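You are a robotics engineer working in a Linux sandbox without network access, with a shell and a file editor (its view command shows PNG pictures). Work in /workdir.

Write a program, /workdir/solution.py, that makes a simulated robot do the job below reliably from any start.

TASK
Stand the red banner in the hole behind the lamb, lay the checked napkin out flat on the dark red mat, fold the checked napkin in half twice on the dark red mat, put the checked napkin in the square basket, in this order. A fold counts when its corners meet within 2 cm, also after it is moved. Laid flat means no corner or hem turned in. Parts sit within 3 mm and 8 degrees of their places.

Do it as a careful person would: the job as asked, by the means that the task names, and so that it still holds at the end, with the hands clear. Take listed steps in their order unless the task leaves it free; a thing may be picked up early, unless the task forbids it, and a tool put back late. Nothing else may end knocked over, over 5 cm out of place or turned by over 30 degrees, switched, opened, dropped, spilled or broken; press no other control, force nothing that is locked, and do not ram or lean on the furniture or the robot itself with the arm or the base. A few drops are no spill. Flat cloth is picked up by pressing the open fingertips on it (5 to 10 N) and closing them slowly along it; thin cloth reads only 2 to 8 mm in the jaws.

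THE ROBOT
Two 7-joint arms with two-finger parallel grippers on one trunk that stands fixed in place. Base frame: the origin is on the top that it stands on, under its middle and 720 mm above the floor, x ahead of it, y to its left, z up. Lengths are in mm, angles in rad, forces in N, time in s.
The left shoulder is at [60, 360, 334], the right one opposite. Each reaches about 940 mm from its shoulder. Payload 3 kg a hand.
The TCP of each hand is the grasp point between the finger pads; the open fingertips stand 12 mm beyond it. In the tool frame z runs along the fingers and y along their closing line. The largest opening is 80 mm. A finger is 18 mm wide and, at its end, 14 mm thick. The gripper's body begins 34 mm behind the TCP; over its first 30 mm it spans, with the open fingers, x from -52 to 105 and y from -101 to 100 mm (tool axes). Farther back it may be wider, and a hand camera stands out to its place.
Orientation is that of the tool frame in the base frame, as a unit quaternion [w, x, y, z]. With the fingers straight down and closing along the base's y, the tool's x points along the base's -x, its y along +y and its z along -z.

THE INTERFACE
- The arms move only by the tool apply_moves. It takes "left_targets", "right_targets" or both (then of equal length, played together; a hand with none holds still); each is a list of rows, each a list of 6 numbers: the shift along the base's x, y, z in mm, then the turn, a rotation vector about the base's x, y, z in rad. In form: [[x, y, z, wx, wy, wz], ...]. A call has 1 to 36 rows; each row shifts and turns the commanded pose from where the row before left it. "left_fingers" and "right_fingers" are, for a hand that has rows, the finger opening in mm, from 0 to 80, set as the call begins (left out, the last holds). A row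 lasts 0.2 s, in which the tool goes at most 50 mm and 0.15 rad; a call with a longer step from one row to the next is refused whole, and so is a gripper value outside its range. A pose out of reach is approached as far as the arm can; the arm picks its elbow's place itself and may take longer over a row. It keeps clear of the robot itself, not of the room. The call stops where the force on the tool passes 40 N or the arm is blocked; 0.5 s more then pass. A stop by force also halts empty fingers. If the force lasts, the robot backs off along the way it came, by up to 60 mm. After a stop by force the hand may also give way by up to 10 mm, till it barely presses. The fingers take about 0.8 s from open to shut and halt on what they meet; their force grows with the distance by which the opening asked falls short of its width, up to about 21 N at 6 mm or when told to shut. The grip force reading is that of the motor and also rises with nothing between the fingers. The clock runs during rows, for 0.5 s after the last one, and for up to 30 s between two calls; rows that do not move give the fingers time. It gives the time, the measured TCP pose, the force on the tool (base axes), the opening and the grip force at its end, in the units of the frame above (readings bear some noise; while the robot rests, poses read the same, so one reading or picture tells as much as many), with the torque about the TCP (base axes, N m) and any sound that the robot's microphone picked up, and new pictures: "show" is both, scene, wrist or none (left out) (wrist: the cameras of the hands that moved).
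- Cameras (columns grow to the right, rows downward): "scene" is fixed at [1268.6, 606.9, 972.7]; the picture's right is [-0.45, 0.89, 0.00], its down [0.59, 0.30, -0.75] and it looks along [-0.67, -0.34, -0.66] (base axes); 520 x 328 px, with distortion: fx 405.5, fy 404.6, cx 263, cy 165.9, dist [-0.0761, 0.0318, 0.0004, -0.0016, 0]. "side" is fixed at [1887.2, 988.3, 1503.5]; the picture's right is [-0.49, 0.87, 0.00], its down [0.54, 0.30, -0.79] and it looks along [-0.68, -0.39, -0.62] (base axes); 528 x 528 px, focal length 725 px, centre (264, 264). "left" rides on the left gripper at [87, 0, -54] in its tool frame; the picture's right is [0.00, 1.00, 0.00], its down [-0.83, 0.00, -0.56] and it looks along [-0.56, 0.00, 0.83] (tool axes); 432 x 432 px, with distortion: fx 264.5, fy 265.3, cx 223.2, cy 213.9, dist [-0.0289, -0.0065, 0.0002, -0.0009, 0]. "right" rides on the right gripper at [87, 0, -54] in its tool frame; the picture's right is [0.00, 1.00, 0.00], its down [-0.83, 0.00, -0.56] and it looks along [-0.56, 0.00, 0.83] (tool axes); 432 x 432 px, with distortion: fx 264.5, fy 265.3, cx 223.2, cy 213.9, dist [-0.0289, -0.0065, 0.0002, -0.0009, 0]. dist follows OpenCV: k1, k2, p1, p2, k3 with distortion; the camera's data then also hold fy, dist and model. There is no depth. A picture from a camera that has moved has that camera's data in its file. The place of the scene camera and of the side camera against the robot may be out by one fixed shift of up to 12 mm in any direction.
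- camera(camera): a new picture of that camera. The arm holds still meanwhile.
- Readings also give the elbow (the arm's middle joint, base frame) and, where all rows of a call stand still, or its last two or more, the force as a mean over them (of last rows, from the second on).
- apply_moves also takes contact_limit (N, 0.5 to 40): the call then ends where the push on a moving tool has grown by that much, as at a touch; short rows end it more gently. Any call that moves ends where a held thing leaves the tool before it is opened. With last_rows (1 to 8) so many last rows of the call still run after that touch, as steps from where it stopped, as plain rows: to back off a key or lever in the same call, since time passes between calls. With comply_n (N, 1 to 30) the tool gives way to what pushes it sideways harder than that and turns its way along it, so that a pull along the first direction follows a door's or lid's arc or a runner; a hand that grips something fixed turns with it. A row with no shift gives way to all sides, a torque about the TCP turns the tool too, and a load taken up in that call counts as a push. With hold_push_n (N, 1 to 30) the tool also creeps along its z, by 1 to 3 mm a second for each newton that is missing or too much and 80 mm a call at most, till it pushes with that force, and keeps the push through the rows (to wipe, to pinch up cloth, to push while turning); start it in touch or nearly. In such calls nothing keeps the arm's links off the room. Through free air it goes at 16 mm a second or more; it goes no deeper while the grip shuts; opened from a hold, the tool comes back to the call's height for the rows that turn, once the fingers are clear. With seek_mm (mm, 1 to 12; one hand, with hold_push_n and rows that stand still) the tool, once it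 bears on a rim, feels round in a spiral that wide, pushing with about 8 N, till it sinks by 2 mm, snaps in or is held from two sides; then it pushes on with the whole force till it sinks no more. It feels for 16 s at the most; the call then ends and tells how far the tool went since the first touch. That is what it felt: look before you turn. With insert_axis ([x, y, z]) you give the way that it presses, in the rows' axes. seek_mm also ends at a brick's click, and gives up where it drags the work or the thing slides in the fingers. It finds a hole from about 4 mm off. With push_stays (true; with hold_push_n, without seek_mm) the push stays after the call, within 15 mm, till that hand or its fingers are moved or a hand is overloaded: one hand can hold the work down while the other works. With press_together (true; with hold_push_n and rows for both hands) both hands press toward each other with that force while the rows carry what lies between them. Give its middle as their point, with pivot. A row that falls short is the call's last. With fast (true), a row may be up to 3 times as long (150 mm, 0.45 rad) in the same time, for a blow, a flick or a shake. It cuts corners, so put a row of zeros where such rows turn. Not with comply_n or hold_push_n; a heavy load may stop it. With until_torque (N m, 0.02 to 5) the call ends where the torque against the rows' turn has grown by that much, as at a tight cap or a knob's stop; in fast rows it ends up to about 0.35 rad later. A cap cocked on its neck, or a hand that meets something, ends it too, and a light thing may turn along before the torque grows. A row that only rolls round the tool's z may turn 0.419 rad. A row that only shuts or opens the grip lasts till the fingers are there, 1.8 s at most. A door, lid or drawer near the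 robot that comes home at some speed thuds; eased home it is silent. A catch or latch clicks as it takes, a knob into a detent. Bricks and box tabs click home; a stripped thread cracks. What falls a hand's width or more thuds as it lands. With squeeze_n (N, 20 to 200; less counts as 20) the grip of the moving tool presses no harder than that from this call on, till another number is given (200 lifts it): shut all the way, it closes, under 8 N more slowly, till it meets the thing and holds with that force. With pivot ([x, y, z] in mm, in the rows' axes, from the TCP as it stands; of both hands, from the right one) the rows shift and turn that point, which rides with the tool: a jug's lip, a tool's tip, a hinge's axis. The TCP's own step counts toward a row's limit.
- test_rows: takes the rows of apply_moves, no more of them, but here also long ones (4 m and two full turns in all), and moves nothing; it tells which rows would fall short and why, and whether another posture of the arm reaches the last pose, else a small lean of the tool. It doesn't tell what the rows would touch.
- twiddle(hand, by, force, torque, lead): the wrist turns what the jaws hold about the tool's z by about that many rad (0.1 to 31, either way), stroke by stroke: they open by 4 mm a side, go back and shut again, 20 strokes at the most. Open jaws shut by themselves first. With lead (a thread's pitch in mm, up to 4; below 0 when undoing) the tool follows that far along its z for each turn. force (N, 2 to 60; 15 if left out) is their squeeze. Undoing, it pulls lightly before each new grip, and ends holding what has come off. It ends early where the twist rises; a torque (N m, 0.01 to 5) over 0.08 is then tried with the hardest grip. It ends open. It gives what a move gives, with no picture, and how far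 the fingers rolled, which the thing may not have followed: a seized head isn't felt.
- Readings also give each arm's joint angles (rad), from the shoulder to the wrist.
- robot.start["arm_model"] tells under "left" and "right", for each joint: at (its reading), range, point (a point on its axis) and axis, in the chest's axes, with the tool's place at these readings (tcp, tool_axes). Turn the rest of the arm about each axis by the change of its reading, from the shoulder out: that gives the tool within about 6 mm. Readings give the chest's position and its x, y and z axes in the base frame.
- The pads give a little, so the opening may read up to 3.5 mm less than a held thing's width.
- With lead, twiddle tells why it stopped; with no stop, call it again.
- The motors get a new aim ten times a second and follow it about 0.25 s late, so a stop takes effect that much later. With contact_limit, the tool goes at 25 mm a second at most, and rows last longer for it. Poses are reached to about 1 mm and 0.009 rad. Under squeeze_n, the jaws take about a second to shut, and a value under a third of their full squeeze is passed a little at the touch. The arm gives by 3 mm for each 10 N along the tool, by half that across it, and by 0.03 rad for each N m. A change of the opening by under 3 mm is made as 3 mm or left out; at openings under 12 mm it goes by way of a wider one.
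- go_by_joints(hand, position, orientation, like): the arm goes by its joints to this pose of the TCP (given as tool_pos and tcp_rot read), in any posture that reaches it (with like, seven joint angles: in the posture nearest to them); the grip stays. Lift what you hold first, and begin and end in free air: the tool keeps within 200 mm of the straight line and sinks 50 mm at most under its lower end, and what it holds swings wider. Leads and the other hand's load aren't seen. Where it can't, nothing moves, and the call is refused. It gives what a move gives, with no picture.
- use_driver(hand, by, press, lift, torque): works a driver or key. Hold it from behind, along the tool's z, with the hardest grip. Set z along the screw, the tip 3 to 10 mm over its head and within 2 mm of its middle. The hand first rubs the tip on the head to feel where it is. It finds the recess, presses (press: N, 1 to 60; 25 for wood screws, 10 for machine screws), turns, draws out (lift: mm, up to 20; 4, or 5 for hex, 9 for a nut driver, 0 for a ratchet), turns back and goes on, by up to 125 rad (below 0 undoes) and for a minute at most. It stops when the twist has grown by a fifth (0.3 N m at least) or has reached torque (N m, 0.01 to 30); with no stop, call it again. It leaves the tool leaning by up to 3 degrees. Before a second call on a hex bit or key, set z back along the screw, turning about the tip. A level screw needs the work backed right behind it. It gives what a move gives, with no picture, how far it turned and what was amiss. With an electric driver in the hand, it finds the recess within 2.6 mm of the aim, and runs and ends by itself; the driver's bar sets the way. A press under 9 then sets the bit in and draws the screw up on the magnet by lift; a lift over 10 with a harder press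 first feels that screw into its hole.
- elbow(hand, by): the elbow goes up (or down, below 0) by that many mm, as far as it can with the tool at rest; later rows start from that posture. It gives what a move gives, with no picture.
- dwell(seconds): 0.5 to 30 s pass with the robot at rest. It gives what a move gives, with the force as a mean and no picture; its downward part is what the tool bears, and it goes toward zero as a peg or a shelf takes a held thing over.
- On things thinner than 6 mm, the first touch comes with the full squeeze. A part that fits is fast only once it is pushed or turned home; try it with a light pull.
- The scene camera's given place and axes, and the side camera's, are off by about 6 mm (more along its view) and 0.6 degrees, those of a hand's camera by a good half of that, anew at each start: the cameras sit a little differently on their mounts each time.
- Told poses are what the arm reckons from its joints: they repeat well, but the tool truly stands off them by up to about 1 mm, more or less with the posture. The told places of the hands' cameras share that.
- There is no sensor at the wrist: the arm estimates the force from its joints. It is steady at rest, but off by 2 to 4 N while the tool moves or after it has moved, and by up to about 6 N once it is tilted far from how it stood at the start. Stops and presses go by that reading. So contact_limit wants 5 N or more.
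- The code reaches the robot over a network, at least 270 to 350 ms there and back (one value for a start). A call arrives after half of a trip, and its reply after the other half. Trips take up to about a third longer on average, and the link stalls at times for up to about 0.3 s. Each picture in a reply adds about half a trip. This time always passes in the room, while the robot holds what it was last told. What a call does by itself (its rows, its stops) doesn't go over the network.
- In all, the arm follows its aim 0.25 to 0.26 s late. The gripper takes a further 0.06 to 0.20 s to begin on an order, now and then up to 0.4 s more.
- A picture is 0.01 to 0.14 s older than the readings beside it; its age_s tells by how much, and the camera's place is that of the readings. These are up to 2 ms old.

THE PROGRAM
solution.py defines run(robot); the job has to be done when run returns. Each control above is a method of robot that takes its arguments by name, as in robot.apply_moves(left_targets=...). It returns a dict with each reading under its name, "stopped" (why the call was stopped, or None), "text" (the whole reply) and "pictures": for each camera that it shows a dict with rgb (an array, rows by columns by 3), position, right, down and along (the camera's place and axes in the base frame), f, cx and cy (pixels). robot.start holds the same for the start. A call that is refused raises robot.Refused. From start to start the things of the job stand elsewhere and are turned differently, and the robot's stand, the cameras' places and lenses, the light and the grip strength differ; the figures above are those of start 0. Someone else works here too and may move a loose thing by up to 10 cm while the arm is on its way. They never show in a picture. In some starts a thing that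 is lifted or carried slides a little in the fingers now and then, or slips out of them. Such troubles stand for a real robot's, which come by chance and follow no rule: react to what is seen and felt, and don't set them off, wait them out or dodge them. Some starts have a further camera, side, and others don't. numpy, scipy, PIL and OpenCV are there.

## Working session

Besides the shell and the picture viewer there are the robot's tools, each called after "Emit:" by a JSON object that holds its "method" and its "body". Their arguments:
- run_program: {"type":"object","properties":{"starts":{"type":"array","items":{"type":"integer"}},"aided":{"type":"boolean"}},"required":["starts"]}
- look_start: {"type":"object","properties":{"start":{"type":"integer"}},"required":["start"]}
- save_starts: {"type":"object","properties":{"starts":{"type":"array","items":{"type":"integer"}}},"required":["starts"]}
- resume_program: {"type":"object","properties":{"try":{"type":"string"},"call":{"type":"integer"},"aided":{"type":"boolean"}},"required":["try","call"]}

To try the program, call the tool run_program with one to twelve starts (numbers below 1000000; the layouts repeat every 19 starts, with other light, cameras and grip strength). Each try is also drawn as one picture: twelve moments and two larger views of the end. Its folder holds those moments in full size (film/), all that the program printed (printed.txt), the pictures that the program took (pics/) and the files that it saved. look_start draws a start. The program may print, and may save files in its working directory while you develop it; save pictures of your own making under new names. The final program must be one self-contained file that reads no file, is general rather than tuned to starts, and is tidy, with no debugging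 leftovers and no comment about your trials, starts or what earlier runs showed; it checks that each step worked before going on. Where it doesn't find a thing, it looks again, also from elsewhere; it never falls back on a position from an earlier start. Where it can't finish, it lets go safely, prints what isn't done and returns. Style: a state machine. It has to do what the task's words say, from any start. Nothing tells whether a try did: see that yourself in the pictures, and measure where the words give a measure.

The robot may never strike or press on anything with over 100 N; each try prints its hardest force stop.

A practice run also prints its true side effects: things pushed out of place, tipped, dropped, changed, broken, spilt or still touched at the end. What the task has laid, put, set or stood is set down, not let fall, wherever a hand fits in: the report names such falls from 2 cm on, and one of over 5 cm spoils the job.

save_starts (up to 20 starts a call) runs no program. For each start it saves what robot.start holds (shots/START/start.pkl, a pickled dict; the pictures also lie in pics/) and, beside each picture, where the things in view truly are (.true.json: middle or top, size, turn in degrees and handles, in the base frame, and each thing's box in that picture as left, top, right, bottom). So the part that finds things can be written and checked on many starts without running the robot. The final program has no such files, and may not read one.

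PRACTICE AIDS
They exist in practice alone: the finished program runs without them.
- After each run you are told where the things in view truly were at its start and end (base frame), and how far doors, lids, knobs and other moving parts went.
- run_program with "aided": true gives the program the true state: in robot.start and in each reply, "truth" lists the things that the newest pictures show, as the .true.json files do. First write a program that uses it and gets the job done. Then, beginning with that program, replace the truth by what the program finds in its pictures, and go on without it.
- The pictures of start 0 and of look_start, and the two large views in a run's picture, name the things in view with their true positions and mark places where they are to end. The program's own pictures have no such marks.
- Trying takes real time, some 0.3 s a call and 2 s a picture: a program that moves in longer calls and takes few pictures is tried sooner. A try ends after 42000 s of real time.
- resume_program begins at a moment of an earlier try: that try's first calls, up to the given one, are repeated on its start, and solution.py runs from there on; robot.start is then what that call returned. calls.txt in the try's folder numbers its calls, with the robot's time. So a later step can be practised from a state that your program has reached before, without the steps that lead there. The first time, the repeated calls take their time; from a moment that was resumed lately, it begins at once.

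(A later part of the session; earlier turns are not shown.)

```bash
cd /workdir; ls; wc -l src/*.py; cat src/a_core.py
```

```text
__pycache__
dev
mk.sh
pics
runs
shots
solution.py
src
start0
tmp
  237 src/a_core.py
  330 src/b_vision.py
  111 src/c_cloth.py
  382 src/d_job.py
 1060 total
"""Stand the banner behind the lamb, spread the napkin, fold it twice and put it in the basket.

A state machine: each state looks, acts, checks the outcome and names the next state.
All looking is done with the left hand's camera. Lengths are in mm, angles in degrees.
"""
from collections import Counter
from contextlib import suppress
from itertools import combinations, permutations

import cv2
import numpy as np
from scipy import ndimage
from scipy.spatial.transform import Rotation

LEFT, RIGHT = 'left', 'right'
BOTH = (LEFT, RIGHT)
UP = np.array([0.0, 0.0, 1.0])

# The robot
SHOULDER = {LEFT: np.array([60.0, 360.0]), RIGHT: np.array([60.0, -360.0])}
CAMERA_IN_TOOL = np.array([87.0, 0.0, -54.0])
CAMERA_TILT = 34.0                        # between the camera's view and the fingers
PADS_IN_TOOL = np.array([1.2, 0.0, 1.7])  # midway between the open pads' outlines
PADS_APART = 89.0
RIGHT_REST = np.array([480.0, -480.0, 300.0])
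LANE_X = 650.0                            # the free strip along the table's far edge
TRAVEL_Z = 200.0                          # the fingers clear everything on the table

# The things
MAT_SIZE, MAT_TOP = (520.0, 600.0), 4.0
BASKET_SIDE, BASKET_RIM = 220.0, 30.0
HOLE_RADIUS, HOLE_TOP, HOLE_DEPTH = 4.6, 22.0, 17.0
POLE_RADIUS, POLE_LENGTH = 4.0, 131.0     # from the foot to the middle of the ball
BALL_RADIUS, BALL_HEIGHT = 5.0, 138.0
CROSS_OUT, CROSS_HEIGHT = 20.0, 111.0     # the flag's cross, out from under the ball
BLOCK_TOP, BLOCK_LEAN = 24.0, 3.5         # in its block the banner leans toward its flag
GRIP_BELOW_BALL, POLE_PITCH = 18.0, 20.0  # how the hand holds the pole
NAPKIN_SIDE, CLOTH = 300.0, 1.3


class Setback(Exception):
    """A step did not work as planned; the state machine decides how to go on."""


class Slipped(Setback):
    """The robot stopped because something left the fingers."""


# ---------------------------------------------------------------- geometry

def norm(v):
    return float(np.linalg.norm(v))


def unit(v):
    return np.asarray(v, float) / max(norm(v), 1e-9)


def at(p, z):
    """The point above or below p at height z."""
    return np.array([p[0], p[1], z], float)


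def heading(angle):
    return np.array([np.cos(np.radians(angle)), np.sin(np.radians(angle))])


def bearing(v):
    return float(np.degrees(np.arctan2(v[1], v[0])))


def nearest_turn(angle, near, period=360.0):
    return (angle - near + period / 2) % period - period / 2 + near


def angle_between(a, b):
    return float(np.degrees(np.arccos(np.clip(unit(a) @ unit(b), -1, 1))))


def resample(path, step):
    """Points along a path, a step apart."""
    run = np.r_[0, np.cumsum(np.linalg.norm(np.diff(path, axis=0), axis=1))]
    return np.stack([np.interp(np.arange(0, run[-1], step), run, c) for c in path.T], 1)


def turn_onto(a, b):
    """The smallest rotation that takes direction a to direction b."""
    axis = unit(np.cross(a, b))
    return Rotation.from_rotvec(axis * np.radians(angle_between(a, b))).as_matrix()


def tool(yaw=0.0, pitch=0.0, roll=0.0):
    """Fingers down and closing across the yaw's heading; pitch leans the wrist along it."""
    turn = Rotation.from_euler('ZYX', [yaw, pitch, roll], degrees=True).as_matrix()
    return turn @ np.diag([-1.0, 1.0, -1.0])


def easy_yaw(hand, place):
    """The middle of the yaws that a hand can take over a place."""
    return bearing(place[:2] - SHOULDER[hand]) + (-45 if hand == LEFT else 45)


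# ---------------------------------------------------------------- arms

class Arms:
    """Moves the hands through absolute poses and keeps the latest readings."""

    MAX_ROWS, MAX_TURN = 36, 0.13

    def __init__(self, robot):
        self.robot = robot
        self.reply = robot.start
        self.aim = {}
        self.forget_aims(BOTH)

    def forget_aims(self, hands):
        self.aim.update({h: (self.position(h), self.rotation(h)) for h in hands})

    def position(self, hand):
        return np.array(self.reply[hand + '_tool_pos'], float)

    def rotation(self, hand):
        w, x, y, z = self.reply[hand + '_tcp_rot']
        return Rotation.from_quat([x, y, z, w]).as_matrix()

    def opening(self, hand):
        return float(self.reply[hand + '_gripper_width'])

    def force(self, hand):
        return np.array(self.reply[hand + '_wrist_force'], float)

    def send(self, rows, fingers=None, **options):
        """One call of rows for each hand; raises Setback if it ends early."""
        for hand in rows:
            options[hand + '_targets'] = [[float(x) for x in row] for row in rows[hand]]
            if fingers is not None:
                options[hand + '_fingers'] = float(fingers)
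        try:
            self.reply = self.robot.apply_moves(**options)
        except self.robot.Refused as refusal:
            self.forget_aims(rows)
            raise Setback(f'a move was refused: {refusal}') from None
        if self.reply['stopped']:
            self.forget_aims(rows)
            kind = Slipped if 'left the tool' in self.reply['stopped'] else Setback
            raise kind(self.reply['stopped'].split(';')[0])

    def follow(self, paths, step=45.0, fingers=None, picture=False, slack=12.0):
        """Lead each hand through its (position, rotation) waypoints; None keeps the last one.

        step is the length of a row: one number, or one for each waypoint.
        """
        aim = {h: self.aim[h] for h in paths}
        rows = {h: [] for h in paths}
        legs = list(zip(*paths.values()))
        for leg, length in zip(legs, np.broadcast_to(step, len(legs))):
            change = {}
            for hand, (p, r) in zip(paths, leg):
                p0, r0 = aim[hand]
                aim[hand] = (p0 if p is None else np.array(p, float), r0 if r is None else r)
                turn = Rotation.from_matrix(aim[hand][1] @ r0.T).as_rotvec()
                change[hand] = np.r_[aim[hand][0] - p0, turn]
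            need = max(max(norm(c[:3]) / length, norm(c[3:]) / self.MAX_TURN) for c in change.values())
            count = max(1, int(np.ceil(need)))
            for hand in paths:
                rows[hand] += [change[hand] / count] * count
        total = len(next(iter(rows.values())))
        for first in range(0, total, self.MAX_ROWS):
            last = first + self.MAX_ROWS
            options = {'show': 'wrist'} if picture and last >= total else {}
            self.send({h: r[first:last] for h, r in rows.items()}, None if first else fingers, **options)
        self.aim.update(aim)
        for hand, (p, r) in aim.items():
            askew = Rotation.from_matrix(r @ self.rotation(hand).T).magnitude()
            if norm(p - self.position(hand)) > slack or askew > 0.1:
                self.forget_aims(paths)
                raise Setback(f'the {hand} hand fell short of its aim')

    def go(self, hand, position=None, rotation=None, **options):
        self.follow({hand: [(position, rotation)]}, **options)

    def shift(self, shifts, **options):
        self.follow({h: [(self.aim[h][0] + d, None)] for h, d in shifts.items()}, **options)

    def rise(self, hands, z, **options):
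        """Bring those of the hands that are lower straight up to z."""
        low = [h for h in hands if self.aim[h][0][2] < z - 1]
        if low:
            self.follow({h: [(at(self.aim[h][0], z), None)] for h in low}, **options)

    def travel(self, hand, position, rotation, **options):
        """Go to a pose over the top of everything on the table, turning the way the wrist can."""
        poses = self.aim[hand], (position, rotation)
        here, there = (at(p, max(p[2], TRAVEL_Z)) for p, _ in poses)
        yaws = [nearest_turn(bearing(r[:, 1]) - 90, easy_yaw(hand, p)) for p, r in poses]
        midway = [((here + there) / 2, tool(np.mean(yaws)))] if np.ptp(yaws) > 150 else []
        self.follow({hand: [(here, None), *midway, (there, rotation), (position, None), (None, None)]}, **options)

    def raise_elbow(self, hand):
        if abs(self.reply[hand + '_joint angles'][2]) > 0.6:
            with suppress(self.robot.Refused):
                self.reply = self.robot.elbow(hand=hand, by=200)

    def set_fingers(self, hands, opening):
        self.send({h: [np.zeros(6)] for h in hands}, opening)

    def move_jaws(self, shifts, opening):
        """Bring the fingers to an opening in steps while each hand shifts, so that one fingertip can stand still."""
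        now = max(self.opening(h) for h in shifts)
        steps = max(1, int(abs(opening - now) / 11.5))
        for width in np.linspace(now, opening, steps + 1)[1:]:
            with suppress(Slipped):
                self.follow({h: [(self.aim[h][0] + d / steps, None), (None, None)] for h, d in shifts.items()},
                            fingers=width)


class Ridge:
    """Both hands, back to back, with a ridge of cloth between them; turn is the bearing from left to right."""

    def __init__(self, arms, length, turn, pitches):
        self.arms, self.length, self.turn, self.pitches = arms, length, turn, pitches

    def lead(self, origin, facing, waypoints, **options):
        """Lead the ridge's middle through waypoints: how far from the origin toward facing, and how high."""
        self.arms.follow({hand: [(at(origin + ahead * heading(facing) - (self.length / 2 + 1) * heading(yaw), z),
                                  tool(yaw, pitch)) for ahead, z in waypoints]
                          for hand, yaw, pitch in zip(BOTH, (self.turn, self.turn + 180), self.pitches)}, **options)


def towing(path, course, trail=60.0, step=15.0):
    """Points along a path, each with the bearing of a thing that trails behind it."""
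    path = np.array(path, float)
    tail = path[0] - trail * heading(course)
    for point in resample(path, step)[1:]:
        course = bearing(point - tail)
        tail = point - trail * heading(course)
        yield point, course
```

```bash
cd /workdir; cat src/d_job.py
```

```text
# ---------------------------------------------------------------- the job

class Job:
    """The state machine. Each state is a method that returns the next state, or None at the end."""

    STEPS = ('stand the banner in the hole behind the lamb', 'lay the napkin out flat on the mat',
             'fold the napkin in half', 'fold the napkin in half again', 'put the napkin in the basket')
    VISITS = {'survey': 2, 'find_banner': 6, 'take_banner': 5, 'plant_banner': 5, 'inspect_napkin': 14}

    def __init__(self, robot):
        self.arms = Arms(robot)
        self.white = None
        self.mount_error = np.zeros(3)
        self.mat = self.basket = self.hole = self.ball = self.flag = self.napkin = None
        self.trailing = 0.0
        self.steps_done = 0
        self.visits = Counter()

    def run(self, state=None):
        state = state or self.survey
        while state:
            name = state.__name__
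            self.visits[name] += 1
            if self.visits[name] > self.VISITS.get(name, 3):
                print(f'Giving up: {name} does not succeed.')
                break
            try:
                state = state()
            except Setback as setback:
                print(f'{name}: {setback}')
                self.let_go()
                state = self.survey if name == 'survey' else self.inspect_napkin if self.steps_done else self.find_banner
        self.let_go()
        for step in self.STEPS[self.steps_done:]:
            print(f'Not done: {step}.')

    def let_go(self):
        try:
            self.arms.set_fingers(BOTH, 50)
            self.arms.rise(BOTH, TRAVEL_Z)
        except Setback as setback:
            print(f'while letting go: {setback}')

    # ---- looking

    def view(self):
        return View(self.arms.reply, self.white, self.mount_error)

    def look_from(self, camera, yaw, pitch):
        rotation = tool(yaw, pitch)
        self.arms.travel(LEFT, camera - rotation @ CAMERA_IN_TOOL, rotation, fingers=80, picture=True)
        return self.view()

    def look_down(self, place, height, yaw=0.0, pitch=CAMERA_TILT):
        return self.look_from(at(place, height), yaw, pitch)

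    def look_aslant(self, point, distance, yaw):
        tilt = np.radians(CAMERA_TILT)
        return self.look_from(point + distance * at(-np.sin(tilt) * heading(yaw), np.cos(tilt)), yaw, 0)

    def search(self, what, find, first=None):
        """Look over the table from one place after another until find succeeds."""
        middle = -150.0 if self.mat is None else self.mat.centre[1]
        places = [(440, middle + 480), (540, middle + 380), (420, middle + 250), (440, middle), (400, middle + 600)]
        for place in ([] if first is None else [first]) + places:
            found = find(self.look_down(place, 520))
            if found is not None:
                return found
        raise Setback(f'{what} is not to be seen')

    def rest_right_arm(self):
        if norm(self.arms.aim[RIGHT][0] - RIGHT_REST) > 20:
            self.arms.travel(RIGHT, RIGHT_REST, tool())

    def survey(self):
        """Learn the light, the mat's place and how the camera sits on the hand."""
        self.rest_right_arm()
        self.white = np.ones(3)
        self.white = self.search('the table', table_colour)
        mat = find_mat(self.view()) or self.search('the mat', find_mat)
        place = np.array([mat.centre[0], mat.corners()[:, 1].max() - MAT_SIZE[1] / 2])
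        for aside in (80, 20, -40):
            error = find_mount_error(self.look_down(place + (-20, aside), 220))
            if error is not None:
                self.mount_error = self.mount_error + error
                break
        else:
            raise Setback('the finger pads do not show against the mat')
        for height in (520, 570):
            self.mat = find_mat(self.look_down(place + (0, 40), height))
            if self.mat and np.abs(self.mat.size - MAT_SIZE).max() < 40:
                return self.find_banner
            place = self.mat.centre if self.mat else place
        raise Setback('the mat does not show whole')

    # ---- the banner

    def outward(self, place):
        return bearing(place[:2] - SHOULDER[LEFT])

    def locate_hole(self, lamb):
        for turn, out in ((0, 50), (-40, 90), (30, 20)):
            yaw = self.outward(lamb)
            hole = find_hole(self.look_down(lamb[:2] + out * heading(yaw), 290, yaw + turn))
            if hole is not None:
                return hole
        raise Setback('the hole behind the lamb is not to be seen')

    def locate_upright_banner(self, place):
        """The ball and the flag's bearing of a banner that stands at about this place, or None."""
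        views = []
        for turn in (20, -50, -90, 55):
            views.append(self.look_near(at(place, CROSS_HEIGHT), self.outward(place) + turn))
            ball = find_ball(views, place)
            flag = None if ball is None else find_flag(views, ball)
            if flag is not None:
                return ball, flag
        return None

    def look_near(self, point, yaw):
        return self.look_from(point + at(-90 * heading(yaw), 180), yaw, 15)

    def find_banner(self):
        lamb = self.search('the lamb', find_lamb)
        block = find_block(self.view())
        if block is None:
            block = self.search("the banner's block", find_block)
        self.hole = self.locate_hole(lamb)
        found = self.locate_upright_banner(block)
        if found is None:
            raise Setback('the banner does not stand in its block')
        self.ball, self.flag = found
        return self.take_banner

    def take_banner(self):
        """Grip the pole just under its ball, the flag between the fingers, and draw it out."""
        arms = self.arms
        yaw = nearest_turn(self.flag, self.outward(self.ball) - 45, 180)
        axis = unit(at(np.tan(np.radians(BLOCK_LEAN)) * heading(self.flag), 1))
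        rotation = turn_onto(UP, axis) @ tool(yaw, POLE_PITCH)
        arms.travel(LEFT, self.ball + 40 * axis, rotation, fingers=44, picture=True)
        view = self.view()
        spots = yellow_spots(view, self.ball, self.ball[2], 6)
        if not spots:
            raise Setback('the banner is no longer where it was')
        ball = view.on_level(spots[0], self.ball[2])
        arms.follow({LEFT: [(ball - GRIP_BELOW_BALL * axis, None), (None, None)]}, step=15, picture=True)
        view = self.view()
        seen = find_held_ball(view)
        if seen is None or norm(seen - view.pixel(ball)) > 25:
            raise Setback('the banner is not between the fingers')
        arms.set_fingers([LEFT], 0)
        if not 5 < arms.opening(LEFT) < 12:
            raise Setback('the fingers did not close on the pole')
        arms.shift({LEFT: 60 * axis}, step=10)
        return self.plant_banner

    def plant_banner(self):
        """Bring the pole's foot over the hole by sight and lower it until it bears."""
        arms = self.arms
        rotation = tool(self.outward(self.hole), POLE_PITCH)
        hover = at(self.hole, HOLE_TOP + POLE_LENGTH - GRIP_BELOW_BALL + 42)
        arms.follow({LEFT: [(hover + 6 * UP, rotation), (hover, None), (None, None)]}, step=30, picture=True)
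        for _ in range(6):
            view = self.view()
            pole, hole = find_held_pole(view), find_hole(view)
            if pole is None or hole is None:
                raise Setback('the pole or the hole does not show')
            self.hole = hole
            foot, axis = pole
            if angle_between(axis, UP) > 3 or norm((hole - foot)[:2]) > 8:
                turn = turn_onto(axis, UP)
                arms.follow({LEFT: [(hole + 42 * UP + turn @ (view.tool_position - foot), turn @ view.tool_rotation),
                                    (None, None)]}, step=15, picture=True)
                continue
            arms.shift({LEFT: hole + 5 * UP - foot}, step=10)
            sunk = self.lower_until_touch(HOLE_DEPTH + 9) - 5
            if sunk > HOLE_DEPTH - 6:
                arms.shift({LEFT: 2 * UP})
                arms.set_fingers([LEFT], 44)
                arms.shift({LEFT: 60 * UP}, step=15)
                return self.check_banner
            arms.follow({LEFT: [(view.tool_position, None), (None, None)]}, step=10, picture=True)
        raise Setback('the pole does not go into the hole')

    def lower_until_touch(self, depth):
        """Lower the left hand slowly until it meets something; returns how far it went."""
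        top = self.arms.position(LEFT)[2]
        try:
            self.arms.send({LEFT: [[0, 0, -depth / 30, 0, 0, 0]] * 30}, contact_limit=7)
        except Setback:
            pass
        position, rotation = self.arms.aim[LEFT]
        self.arms.aim[LEFT] = (at(position, self.arms.position(LEFT)[2]), rotation)
        return top - self.arms.position(LEFT)[2]

    def check_banner(self):
        found = self.locate_upright_banner(self.hole)
        if found is None or angle_between(found[0] - self.hole + HOLE_DEPTH * UP, UP) > 8:
            raise Setback('the banner does not stand in the hole')
        self.ball = found[0]
        self.steps_done = 1
        return self.inspect_napkin

    # ---- the napkin

    def locate_napkin(self):
        def from_afar(view):
            return find_napkin(view, self.mat, MAT_TOP, 440, 2)

        napkin = self.napkin
        for attempt in range(4):
            if napkin is None:
                napkin = self.search('the napkin', from_afar)
            place, size = (napkin.box.centre, norm(napkin.box.size)) if isinstance(napkin, Napkin) else napkin
            height = np.clip(0.9 * size + 60 * attempt, 290, 480)
            view = self.look_down(np.minimum(place, (620, 1e9)), height, 0, 18)
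            napkin = find_napkin(view, self.mat, MAT_TOP + CLOTH)
            if napkin and napkin.whole and norm(napkin.box.centre - place) < 90:
                return napkin
        raise Setback('the napkin does not show whole')

    def work_place(self):
        """Where on the mat both arms reach well."""
        x, y = self.mat.centre
        return np.array([np.clip(465, x - 75, x + 75), np.clip(-30, y - 110, y + 110)])

    def inspect_napkin(self):
        self.rest_right_arm()
        napkin = self.napkin = self.locate_napkin()
        self.steps_done, reached = 1, self.steps_done
        if not self.mat.holds(napkin.outline, 60):
            return self.fetch_napkin
        if self.mat.holds(napkin.outline):
            if napkin.is_flat():
                self.steps_done = 2
                return self.fold_once
            if reached >= 2 and napkin.is_folded(1):
                self.steps_done = 3
                return self.fold_again
            if reached >= 3 and napkin.is_folded(2):
                self.steps_done = 4
                return self.tow_to_basket
        return self.spread_napkin if napkin.best_hem(self.trailing) else self.fetch_napkin

    def press(self, poses, level, depth):
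        """From just above, set the fingertips on cloth whose top lies at that level; the arm gives by depth."""
        arms, paths = self.arms, {}
        arms.follow({h: [(None, None)] * 2 for h in poses})
        arms.forget_aims(poses)
        for hand, (place, rotation) in poses.items():
            touch = level + 0.3 - min(rotation[2] @ (x, 0, 12) for x in (-9, 9))
            near = min(touch + 8, arms.position(hand)[2])
            paths[hand] = [(at(place, z), rotation) for z in (near, min(near, touch + 3), touch - depth, touch - depth)]
        arms.follow(paths, step=[16, 2.5, 0.8, 1])

    def pinch(self, poses, opening, level=MAT_TOP + CLOTH, depth=2.0, shift=None):
        """Press the open fingertips on the cloth and shut them along it."""
        arms = self.arms
        for hand, (place, rotation) in poses.items():
            arms.travel(hand, at(place, TRAVEL_Z), rotation, fingers=opening)
            arms.raise_elbow(hand)
        arms.follow({h: [(at(place, level + 50), None)] for h, (place, _) in poses.items()})
        self.press(poses, level, depth)
        if shift is not None:
            arms.move_jaws({h: shift for h in poses}, 0)
        tremor = [[0.02 * (-1) ** i, 0, 0, 0, 0, 0] for i in range(6)]
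        try:
            arms.send({h: tremor for h in poses}, 0)
        except Slipped:
            arms.set_fingers(poses, 0)

    def check_holding(self, hands):
        for hand in hands:
            if self.arms.opening(hand) < 1.2:
                raise Setback(f'the {hand} hand holds no cloth')

    def pinch_ridge(self, grips, opening, pitches=(0, 0)):
        """Pinch up a ridge between two grips, each a place and a closing direction, and lift it a little."""
        grips = sorted(grips, key=lambda grip: grip[0] @ heading(-55))
        across = grips[1][0] - grips[0][0]
        self.pinch({hand: (place, tool(nearest_turn(bearing(closing) + 90, bearing(across) + turn, 180), pitch))
                    for hand, turn, pitch, (place, closing) in zip(BOTH, (0, 180), pitches, grips)}, opening)
        self.arms.rise(BOTH, 34, step=8)
        self.check_holding(BOTH)
        return Ridge(self.arms, norm(across), bearing(across), pitches)

    def fetch_napkin(self):
        """Draw the napkin over the mat by one corner, which opens the hems that trail."""
        arms, napkin = self.arms, self.napkin
        corner = napkin.corner_toward(heading(-45))
        place = corner.point + 38 * corner.ahead + 20 * corner.behind
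        level = CLOTH + MAT_TOP * self.mat.holds(place, 20)
        self.pinch({LEFT: (place, tool(nearest_turn(bearing(corner.ahead) - 90, -30, 180)))}, 50, level)
        arms.rise([LEFT], 50, step=10)
        self.check_holding([LEFT])
        y = self.mat.centre[1]
        arms.follow({LEFT: [((640, y + 200, 50), None), ((520, y + 20, 50), tool(-30)),
                            ((370, y - 90, 45), tool(-50)), ((380, y - 83, 22), None)]}, step=25)
        arms.set_fingers([LEFT], 30)
        self.napkin, self.trailing = (np.array([480, y + 50]), 450), 0
        return self.inspect_napkin

    def spread_napkin(self):
        """Hang the napkin from the two corners of one hem and draw it out over the mat."""
        arms, hem = self.arms, self.napkin.best_hem(self.trailing)
        ridge = self.pinch_ridge(hem.corner_grips(33, 12), 47)
        ridge.turn, facing = (-90, 0) if nearest_turn(hem.facing - ridge.turn, 0) > 0 else (0, -90)
        place = self.work_place()
        ridge.lead(place, facing, [(-30, 200), (-170, 310), (-170, 310)], step=25)
        self.check_holding(BOTH)
        ridge.lead(place, facing, [(-170, 270), (-125, 225), (45, 75), (108, 36), (98, 25), (100, 20), (100, 16),
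                                   (112, 16)], step=[20, 20, 20, 20, 4, 2, 0.8, 4])
        arms.move_jaws({h: at(38 * heading(facing), 0) for h in BOTH}, 66)
        arms.rise(BOTH, TRAVEL_Z, step=25)
        self.napkin, self.trailing = (place, 425), facing + 180
        return self.inspect_napkin

    def lay_doubled(self, ridge, start, facing):
        """Lift a ridge till both halves hang free, and lay them down together from start on."""
        ridge.turn = nearest_turn(0, ridge.turn, 90)
        self.arms.rise(BOTH, 170, step=18)
        ridge.lead(start, facing, [(0, 170)] * 5, step=20)
        self.check_holding(BOTH)
        ridge.lead(start, facing, [(5, 150), (22, 132), (140, 33), (170, 26), (180, 23)], step=[12, 12, 12, 12, 4])
        self.arms.set_fingers(BOTH, 50)

    def fold_once(self):
        """Lift the napkin by the middles of two opposite hems and lay it down doubled."""
        ridge = self.pinch_ridge([self.napkin.side(facing).middle_grip(12) for facing in (0, 180)], 43)
        place = self.work_place()
        self.lay_doubled(ridge, place + (0, 100), -90)
        self.arms.rise(BOTH, TRAVEL_Z, step=25)
        self.napkin, self.trailing = (place, 410), 90
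        return self.inspect_napkin

    def fold_again(self):
        """Lift the strip by the middles of its long sides and lay it down doubled."""
        grips = [self.napkin.side(90).middle_grip(10), self.napkin.side(270).middle_grip(14, 4)]
        ridge = self.pinch_ridge(grips, 46, pitches=(-6, -26))
        place = self.work_place()
        self.lay_doubled(ridge, place - (90, 0), 0)
        self.arms.rise(BOTH, TRAVEL_Z, step=25)
        self.napkin, self.trailing = (place + (15, 0), 220), 180
        return self.inspect_napkin

    def tow_to_basket(self):
        """Tow the napkin by its last crease, so that its layers stay together, and draw it in over the rim."""
        arms = self.arms
        self.basket = self.search('the basket', find_basket)
        place, along = self.napkin.side(0).middle_grip(14, 12)
        inward = left_of(along)
        self.pinch({LEFT: (place, tool(bearing(along) - 180))}, 48, level=6, depth=1, shift=at(24 * inward, 0))
        arms.rise([LEFT], 26, step=4)
        self.check_holding([LEFT])
        start = arms.aim[LEFT][0][:2]

        def beside(ahead, aside=0):
            return self.basket.centre + (ahead, aside - 12) @ self.basket.axes

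        lane = [start, start + (40, 5), (LANE_X - 20, start[1] + 50), (LANE_X, start[1] + 120),
                (LANE_X, beside(290)[1]), (LANE_X - 20, beside(290, 50)[1]), beside(235, 55), beside(200, 20)]
        arms.follow({LEFT: [(at(p, 26), tool(course - 90)) for p, course in towing(lane, bearing(-inward))]}, step=16)
        self.check_holding([LEFT])
        entry = (144, 88, 0), (90, 88, 0), (50, 75, 0), (15, 58, 5), (-15, 45, 10), (-43, 34, 14)
        arms.follow({LEFT: [(at(beside(ahead), z), tool(self.basket.yaw + 90, 0, roll)) for ahead, z, roll in entry]},
                    step=10)
        arms.set_fingers([LEFT], 24)
        arms.go(LEFT, at(beside(-50), 90), tool(self.basket.yaw + 90, 0, 20), step=15)
        return self.check_basket

    def check_basket(self):
        view = self.look_down(self.basket.centre, 300, 0, 18)
        self.napkin = find_napkin(view, self.basket, 8)
        self.steps_done = 5
        return None


def run(robot):
    Job(robot).run()
```

```bash
cd /workdir; cat src/c_cloth.py
```

```text
# ---------------------------------------------------------------- the napkin's shape

def left_of(direction):
    return np.array([-direction[1], direction[0]])


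class Corner:
    """A corner of an outline, with the directions of the hems that leave it."""

    def __init__(self, outline, index):
        self.index = index
        ahead, behind = (outline[(index + sign * np.arange(6, 32)) % len(outline)] for sign in (1, -1))
        self.ahead, self.behind = (unit(arm[13:].mean(0) - arm[:13].mean(0)) for arm in (ahead, behind))
        self.angle = (bearing(self.behind) - bearing(self.ahead)) % 360
        lines = np.c_[self.ahead, -self.behind]
        meet = ahead.mean(0) + self.ahead * np.linalg.lstsq(lines, behind.mean(0) - ahead.mean(0), rcond=None)[0][0]
        self.point = meet if norm(meet - outline[index]) < 7 else outline[index]


class Napkin:
    """The napkin's outline from above: anticlockwise points, a millimetre apart."""

    def __init__(self, outline, whole):
        self.whole = whole
        smooth = ndimage.gaussian_filter1d(outline, 2.0, axis=0, mode='wrap')
        self.outline = resample(np.r_[smooth, smooth[:1]], 1.0)
        self.share = area(self.outline) / NAPKIN_SIDE ** 2
        self.box = Box(self.outline)

    def corners(self):
        ahead, behind = (np.roll(self.outline, shift, 0) - self.outline for shift in (-20, 20))
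        angle = np.degrees(np.arctan2(*behind.T[::-1]) - np.arctan2(*ahead.T[::-1])) % 360
        sharpest = angle == ndimage.minimum_filter1d(angle, 41, mode='wrap')
        return [Corner(self.outline, i) for i in np.flatnonzero(sharpest & (angle < 130))]

    def corner_toward(self, direction):
        return Corner(self.outline, int(np.argmax(self.outline @ direction)))

    def stretch(self, first, second):
        """The outline from one corner on to another."""
        count = (second.index - first.index) % len(self.outline) + 1
        return np.roll(self.outline, -first.index, 0)[:count]

    def side(self, facing):
        """The side whose outward bearing is nearest to facing, a multiple of 90 degrees."""
        return Side(self, *(self.corner_toward(heading(self.box.yaw + facing + turn)) for turn in (-45, 45)))

    def sides(self):
        return [self.side(facing) for facing in (0, 90, 180, 270)]

    def best_hem(self, facing):
        """The stretch between two corners that looks most like a whole hem and faces that way, or None."""
        stretches = [Side(self, a, b) for a, b in permutations(self.corners(), 2)]
        stretches = [s for s in stretches if 190 < s.length < 320 and s.bend < 60]
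        return min(stretches, default=None, key=lambda s: s.flaw() - 25 * heading(s.facing) @ heading(facing))

    def is_flat(self):
        return self.share > 0.925 and all(s.length > 282 and s.bend < 16 for s in self.sides())

    def is_folded(self, times):
        short, long = np.sort(self.box.size)
        if times == 1:
            return 0.46 < self.share < 0.54 and short < 175 and 285 < long < 325
        return 0.21 < self.share < 0.3 and long < 180


class Side:
    """The part of a napkin's outline between two of its corners."""

    def __init__(self, napkin, first, second):
        self.first, self.second = first, second
        self.points = napkin.stretch(first, second)
        self.length = norm(second.point - first.point)
        self.along = unit(second.point - first.point)
        self.facing = bearing(self.along) - 90
        self.bend = float(np.abs((self.points - first.point) @ left_of(self.along)).max())

    def flaw(self):
        """How unlike a whole hem with two square corners this side is."""
        skew = sum(max(abs(corner.angle - 90) - 20, 0) for corner in (self.first, self.second))
        return abs(self.length - NAPKIN_SIDE) + abs(len(self.points) - NAPKIN_SIDE) + self.bend + skew

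    def middle_grip(self, inset, onward=0.0):
        """A place set in from the side's middle, and the side's direction there."""
        run = (self.points - self.first.point) @ self.along - onward
        a, b = (self.points[np.argmin(np.abs(run - self.length / 2 - reach))] for reach in (-30, 30))
        return (a + b) / 2 + inset * left_of(unit(b - a)), unit(b - a)

    def corner_grips(self, depth, inset):
        """For each end, a place on the adjoining side and a closing direction across this one."""
        ends = ((self.first.point, self.first.behind, self.first.ahead),
                (self.second.point, self.second.ahead, self.second.behind))
        return [(point + depth * adjoining + inset * own, unit(adjoining + left_of(self.along)))
                for point, adjoining, own in ends]


def find_napkin(view, ground, z, half=340, cell=1.0):
    """The napkin, or None. On the ground's warm colour all of it shows, elsewhere its blue checks do."""
    plan = Plan(view, at(view.origin, z), half, cell)
    r, _, b = channels(plan.rgb)
    on_ground = plan.within(ground.corners(-10))
    checks = plan.closed(is_blue(plan.rgb) & plan.seen, 22)
    cloth = plan.opened(np.where(on_ground, (b > 0.8 * r) & plan.seen, checks), 5)
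    for outline in plan.outlines(cloth)[:4]:
        inside = plan.within(outline)
        if area(outline) > 5000 and checks[inside].mean() > 0.6 and np.percentile(r[inside], 85) > 0.5:
            rim = ndimage.binary_dilation(inside, iterations=3)
            return Napkin(outline, whole=bool(plan.seen[rim].all()))
    return None
```

```bash
cd /workdir; cat src/b_vision.py
```

```text
# ---------------------------------------------------------------- pictures

class View:
    """A picture of the left hand's camera with its geometry; the table's grey has colour 1, 1, 1."""

    def __init__(self, reply, white, mount_error):
        picture = reply['pictures'][LEFT]
        w, x, y, z = reply['left_tcp_rot']
        self.tool_rotation = Rotation.from_quat([x, y, z, w]).as_matrix()
        self.tool_position = np.array(reply['left_tool_pos'], float)
        self.origin = np.array(picture['position'], float) + self.tool_rotation @ mount_error
        self.axes = np.array([picture['right'], picture['down'], picture['along']], float)
        self.focal = picture['f']
        self.lens = np.array([[self.focal, 0, picture['cx']],
                              [0, picture.get('fy') or self.focal, picture['cy']], [0, 0, 1.0]])
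        dist = picture.get('dist')
        self.dist = np.zeros(5) if dist is None else np.array(dist, float)
        self.rgb = cv2.GaussianBlur((np.asarray(picture['rgb']) / white).astype(np.float32), (0, 0), 0.6)
        self.clear = self._past_fingers(reply['left_gripper_width'])

    def _past_fingers(self, opening):
        """The pixels that the hand itself does not hide."""
        clear = np.ones(self.rgb.shape[:2], np.uint8)
        half = opening / 2 - 4
        tips = np.array([[11.0, -half, 13.0], [11.0, half, 13.0]]) @ self.tool_rotation.T
        (left, row), (right, _) = self.pixel(self.tool_position + tips).astype(int)
        clear[row:, :left] = clear[row:, right:] = clear[row + 115:] = 0
        return clear

    def pixel(self, points):
        local = (np.asarray(points, float) - self.origin) @ self.axes.T
        depth = np.maximum(local[..., 2], 1e-3)
        x, y = np.clip(local[..., 0] / depth, -3, 3), np.clip(local[..., 1] / depth, -3, 3)
        k1, k2, p1, p2, k3 = self.dist
        r2 = np.minimum(x * x + y * y, 2.0)
        gain = 1 + r2 * (k1 + r2 * (k2 + r2 * k3))
        bent = np.stack([x * gain + 2 * p1 * x * y + p2 * (r2 + 2 * x * x),
                         y * gain + 2 * p2 * x * y + p1 * (r2 + 2 * y * y)], -1)
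        return bent * np.diag(self.lens)[:2] + self.lens[:2, 2]

    def ray(self, pixels):
        pixels = np.asarray(pixels, float)
        flat = cv2.undistortPoints(pixels.reshape(-1, 1, 2), self.lens, self.dist).reshape(-1, 2)
        rays = np.c_[flat, np.ones(len(flat))] @ self.axes
        return (rays / np.linalg.norm(rays, axis=1, keepdims=True)).reshape(pixels.shape[:-1] + (3,))

    def on_level(self, pixels, z):
        rays = self.ray(pixels)
        return self.origin + rays * (z - self.origin[2]) / np.minimum(rays[..., 2:], -1e-3)

    def scale(self, point):
        """Pixels per mm at a point."""
        return self.focal / max((point - self.origin) @ self.axes[2], 1.0)

    def sample(self, grid):
        """The colours at a grid of points, and which of the points are in clear view."""
        u, v = np.moveaxis(self.pixel(grid).astype(np.float32), -1, 0)
        return (cv2.remap(self.rgb, u, v, cv2.INTER_LINEAR),
                cv2.remap(self.clear, u, v, cv2.INTER_NEAREST) > 0)


class Plan:
    """A square of a view, redrawn from straight above at the level of its centre."""

    def __init__(self, view, centre, half, cell=1.0):
        self.low, self.cell = np.asarray(centre[:2], float) - half, cell
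        ticks = np.arange(0, 2 * half, cell)
        x, y = np.meshgrid(ticks + self.low[0], ticks + self.low[1])
        self.rgb, self.seen = view.sample(np.dstack([x, y, np.full_like(x, centre[2])]))

    def disc(self, diameter):
        size = int(diameter / self.cell) | 1
        return cv2.getStructuringElement(cv2.MORPH_ELLIPSE, (size, size))

    def closed(self, mask, diameter):
        return cv2.morphologyEx(mask.astype(np.uint8), cv2.MORPH_CLOSE, self.disc(diameter)) > 0

    def opened(self, mask, diameter):
        return cv2.morphologyEx(mask.astype(np.uint8), cv2.MORPH_OPEN, self.disc(diameter)) > 0

    def within(self, polygon):
        mask = np.zeros(self.seen.shape, np.uint8)
        return cv2.fillPoly(mask, [np.round((polygon - self.low) / self.cell).astype(np.int32)], 1) > 0

    def outlines(self, mask):
        """The outlines of a mask's patches in the base frame, anticlockwise, the largest first."""
        found = cv2.findContours(mask.astype(np.uint8), cv2.RETR_EXTERNAL, cv2.CHAIN_APPROX_NONE)[0]
        found = sorted(found, key=cv2.contourArea, reverse=True)
        return [c[::-1, 0] * self.cell + self.low for c in found]


class Box:
    """The smallest rectangle round an outline; size[0] runs along yaw, which lies near the base's x."""

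    def __init__(self, outline):
        self.yaw = nearest_turn(cv2.minAreaRect(outline.astype(np.float32))[2], 0, 90)
        self.axes = np.array([heading(self.yaw), heading(self.yaw + 90)])
        local = outline @ self.axes.T
        self.size = local.max(0) - local.min(0)
        self.centre = (local.max(0) + local.min(0)) / 2 @ self.axes

    def corners(self, margin=0.0):
        signs = np.array([[-1, -1], [1, -1], [1, 1], [-1, 1]])
        return self.centre + signs * (self.size / 2 + margin) @ self.axes

    def holds(self, points, margin=0.0):
        return bool((np.abs((points - self.centre) @ self.axes.T) <= self.size / 2 + margin).all())


def area(outline):
    return cv2.contourArea(outline.astype(np.float32))


def channels(rgb):
    return np.moveaxis(rgb, -1, 0)


def is_red(rgb):
    r, g, b = channels(rgb)
    return (g < 0.55 * r) & (b < 0.6 * r) & (r > 0.12)


def is_green(rgb):
    r, g, b = channels(rgb)
    return (g > 1.25 * r) & (g > 1.5 * b) & (g > r + 0.06)


def is_yellow(rgb, dimmest=0.5):
    r, g, b = channels(rgb)
    return (g > 0.52 * r) & (g < r) & (b < 0.36 * g) & (r > dimmest)


def is_wood(rgb):
    r, g, b = channels(rgb)
    return (g > 0.55 * r) & (g < 0.92 * r) & (b < 0.7 * r) & (r > 0.5)


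def is_brown(rgb):
    r, g, b = channels(rgb)
    return (g > 0.5 * r) & (g < 0.87 * r) & (b < 0.78 * r) & (r < 0.75)


def is_blue(rgb):
    r, _, b = channels(rgb)
    return b > 1.2 * r + 0.04


def patches(mask, least):
    """The pixels (column, row) of each connected patch of a mask, the largest first."""
    labels, _ = ndimage.label(mask)
    found = []
    for number, (rows, columns) in enumerate(ndimage.find_objects(labels), 1):
        pixels = np.argwhere(labels[rows, columns] == number)[:, ::-1] + (columns.start, rows.start)
        if len(pixels) >= least:
            found.append(pixels)
    return sorted(found, key=len, reverse=True)


def triangulate(sightings):
    """The point nearest to the rays of some (view, pixel) pairs, and by how much they miss it."""
    across = [(np.eye(3) - np.outer(v.ray(p), v.ray(p)), v.origin) for v, p in sightings]
    point = np.linalg.lstsq(sum(m for m, _ in across), sum(m @ o for m, o in across), rcond=None)[0]
    return point, max(norm(m @ (point - o)) for m, o in across)


def table_colour(view):
    """The colour of the grey table under the camera, or None."""
    plan = Plan(view, at(view.origin, 0), 260, 4)
    colours = plan.rgb[plan.seen]
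    colours = colours[(colours.min(1) > 0.55 * colours.max(1)) & (colours.min(1) > 45)]
    if len(colours) < 500:
        return None
    return np.median(colours / colours[:, 1:2], 0) * np.percentile(colours[:, 1], 60)


def find_mount_error(view):
    """How far the camera sits from its told place, from the open black pads seen against the mat."""
    r, g, _ = channels(view.rgb)
    redness = r - g
    dark = (redness < 0.5 * np.median(redness[view.clear > 0])) & (g < 0.42)
    dark[:int(view.lens[1, 2]) + 40] = False
    pads = patches(ndimage.binary_opening(dark, np.ones((5, 5))), 1200)
    if len(pads) != 2:
        return None
    first, second = view.ray(sorted((p.mean(0) for p in pads), key=lambda p: p[0])) @ view.tool_rotation
    far = np.linalg.lstsq(np.c_[-first, second], [0, PADS_APART, 0], rcond=None)[0]
    camera = (view.origin - view.tool_position) @ view.tool_rotation
    error = PADS_IN_TOOL - camera - (first * far[0] + second * far[1]) / 2
    return error if norm(error) < 18 else None


def find_mat(view):
    """The box round as much of the mat as the view shows, or None."""
    plan = Plan(view, at(view.origin, MAT_TOP), 480, 2)
    outlines = plan.outlines(plan.opened(is_red(plan.rgb) & plan.seen, 24))
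    if not outlines or area(outlines[0]) < 22000:
        return None
    return Box(outlines[0])


def find_basket(view):
    plan = Plan(view, at(view.origin, BASKET_RIM), 440, 2)
    wood = plan.closed(plan.opened(is_wood(plan.rgb) & plan.seen, 4), 22)
    for outline in plan.outlines(plan.opened(ndimage.binary_fill_holes(wood), 50)):
        box = Box(outline)
        if np.abs(box.size - BASKET_SIDE).max() < 30:
            return box
    return None


def find_hole(view):
    """The mouth of the hole, a black disc in the lamb's green base, or None."""
    green = is_green(view.rgb)
    brightness = view.rgb[..., 1]
    dark = brightness < 0.45 * ndimage.grey_closing(brightness, 19)
    rows, columns = np.indices(green.shape)
    for pixels in patches(dark & (view.clear > 0), 8):
        centre = pixels.mean(0)
        radius = HOLE_RADIUS * view.scale(view.on_level(centre, HOLE_TOP))
        if not 0.3 < len(pixels) / (np.pi * radius ** 2) < 1.8:
            continue
        for _ in range(3):
            distance = np.hypot(columns - centre[0], rows - centre[1])
            ring = (distance > radius + 1.5) & (distance < radius + 3)
            weight = np.clip(0.8 - brightness / max(np.median(brightness[ring]), 0.01), 1e-6, 0.6)
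            centre = np.array(ndimage.center_of_mass(weight * (distance < radius + 2.5))[::-1])
        if green[ring].mean() > 0.65 and dark[ring].mean() < 0.05:
            return view.on_level(centre, HOLE_TOP)
    return None


def find_lamb(view):
    """Roughly where the lamb's green base is, or None."""
    plan = Plan(view, at(view.origin, HOLE_TOP), 440, 2)
    for outline in plan.outlines(plan.closed(is_green(plan.rgb) & plan.seen, 30)):
        box = Box(outline)
        if area(outline) > 700 and box.size.max() < 150 and box.size.min() < 85:
            return box.centre
    return None


def find_block(view):
    """Roughly where the dark block is that the banner first stands in, or None."""
    plan = Plan(view, at(view.origin, BLOCK_TOP), 440, 2)
    solid = plan.opened(plan.closed(plan.opened(is_brown(plan.rgb) & plan.seen, 10), 16), 26)
    for outline in plan.outlines(solid):
        box = Box(outline)
        if area(outline) > 1300 and box.size.max() < 95:
            return box.centre
    return None


def yellow_spots(view, near, z, reach):
    """The small yellow patches that would lie within reach of a place if they were at height z."""
    spots = []
    for pixels in patches(is_yellow(view.rgb) & (view.clear > 0), 12):
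        place = view.on_level(pixels.mean(0), z)
        if np.ptp(pixels, axis=0).max() / view.scale(place) < 34 and norm(place[:2] - near[:2]) < reach:
            spots.append(pixels.mean(0))
    return spots


def find_ball(views, near):
    """The ball on top of an upright banner that stands at about a given place, or None."""
    sightings = [(view, pixel) for view in views for pixel in yellow_spots(view, near, BALL_HEIGHT, 35)]
    fits = [triangulate(pair) for pair in combinations(sightings, 2) if pair[0][0] is not pair[1][0]]
    fits = [(miss + 0.3 * abs(point[2] - BALL_HEIGHT), point) for point, miss in fits]
    miss, point = min(fits, key=lambda fit: fit[0], default=(np.inf, None))
    return point if miss < 3.5 else None


def find_flag(views, ball):
    """The bearing of an upright banner's flag, from the yellow cross on it, or None."""
    offsets = [(view.on_level(pixel, CROSS_HEIGHT) - ball)[:2]
               for view in views for pixel in yellow_spots(view, ball, CROSS_HEIGHT, CROSS_OUT + 7)
               if norm(pixel - view.pixel(ball)) > 1.5 * BALL_RADIUS * view.scale(ball)]
    offsets = [offset for offset in offsets if norm(offset) > CROSS_OUT - 7]
    return bearing(np.mean(offsets, 0)) if offsets else None


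def find_held_ball(view):
    """The pixel of the ball of a banner between the fingers, or None."""
    yellow = is_yellow(view.rgb, dimmest=0.15)
    yellow[:int(view.pixel(view.tool_position)[1]) - 40] = False
    depth = ndimage.distance_transform_edt(ndimage.binary_fill_holes(yellow))
    if depth.max() < 12:
        return None
    return np.argwhere(depth > depth.max() - 1.5).mean(0)[::-1]


def find_foot(view):
    """The pixel of the middle of a held pole's foot, seen against the lamb's base, or None."""
    r, g, b = channels(view.rgb)
    wood = np.minimum(r, 1.4 * g) - b
    column, row = view.pixel(view.tool_position + view.tool_rotation @ [9, 0, 16]).astype(int)
    strip = np.zeros(wood.shape, bool)
    strip[:row, column - 26:column + 27] = True
    poles = [p for p in patches(strip & (wood > 0.3), 300) if p[:, 1].max() > row - 25]
    if not poles:
        return None
    top = poles[0][:, 1].min()
    middle = int(round(poles[0][poles[0][:, 1] < top + 8, 0].mean()))
    if top < 8:
        return None
    across = wood[top + 4:top + 9, middle - 9:middle + 10].mean(0)
    weight = np.clip(across / across.max() - 0.35, 0, 0.3)
    along = wood[top - 6:top + 7, middle - 1:middle + 2].mean(1)
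    behind, level = along[:3].mean(), along[-3:].mean()
    if level < behind + 0.15 or weight[0] + weight[-1] > 0.2:
        return None
    end = top + 6.5 - np.clip((along - behind) / (level - behind) * 2 - 0.5, 0, 1).sum()
    radius = POLE_RADIUS * view.scale(view.tool_position - (POLE_LENGTH - GRIP_BELOW_BALL) * UP)
    return np.array([middle + weight @ np.arange(-9, 10) / weight.sum(), end + radius])


def find_held_pole(view):
    """The foot and the upward axis of a pole that runs through the TCP, or None."""
    ball_pixel, foot_pixel = find_held_ball(view), find_foot(view)
    if ball_pixel is None or foot_pixel is None:
        return None
    to_ball, to_foot = view.ray([ball_pixel, foot_pixel])
    axis = UP
    for _ in range(8):
        ball = to_ball * np.linalg.lstsq(np.c_[to_ball, -axis], view.tool_position - view.origin, rcond=None)[0][0]
        along = ball @ to_foot
        foot = to_foot * (along + np.sqrt(max(POLE_LENGTH ** 2 - ball @ ball + along ** 2, 0)))
        axis = unit(ball - foot)
    return view.origin + foot, axis
```

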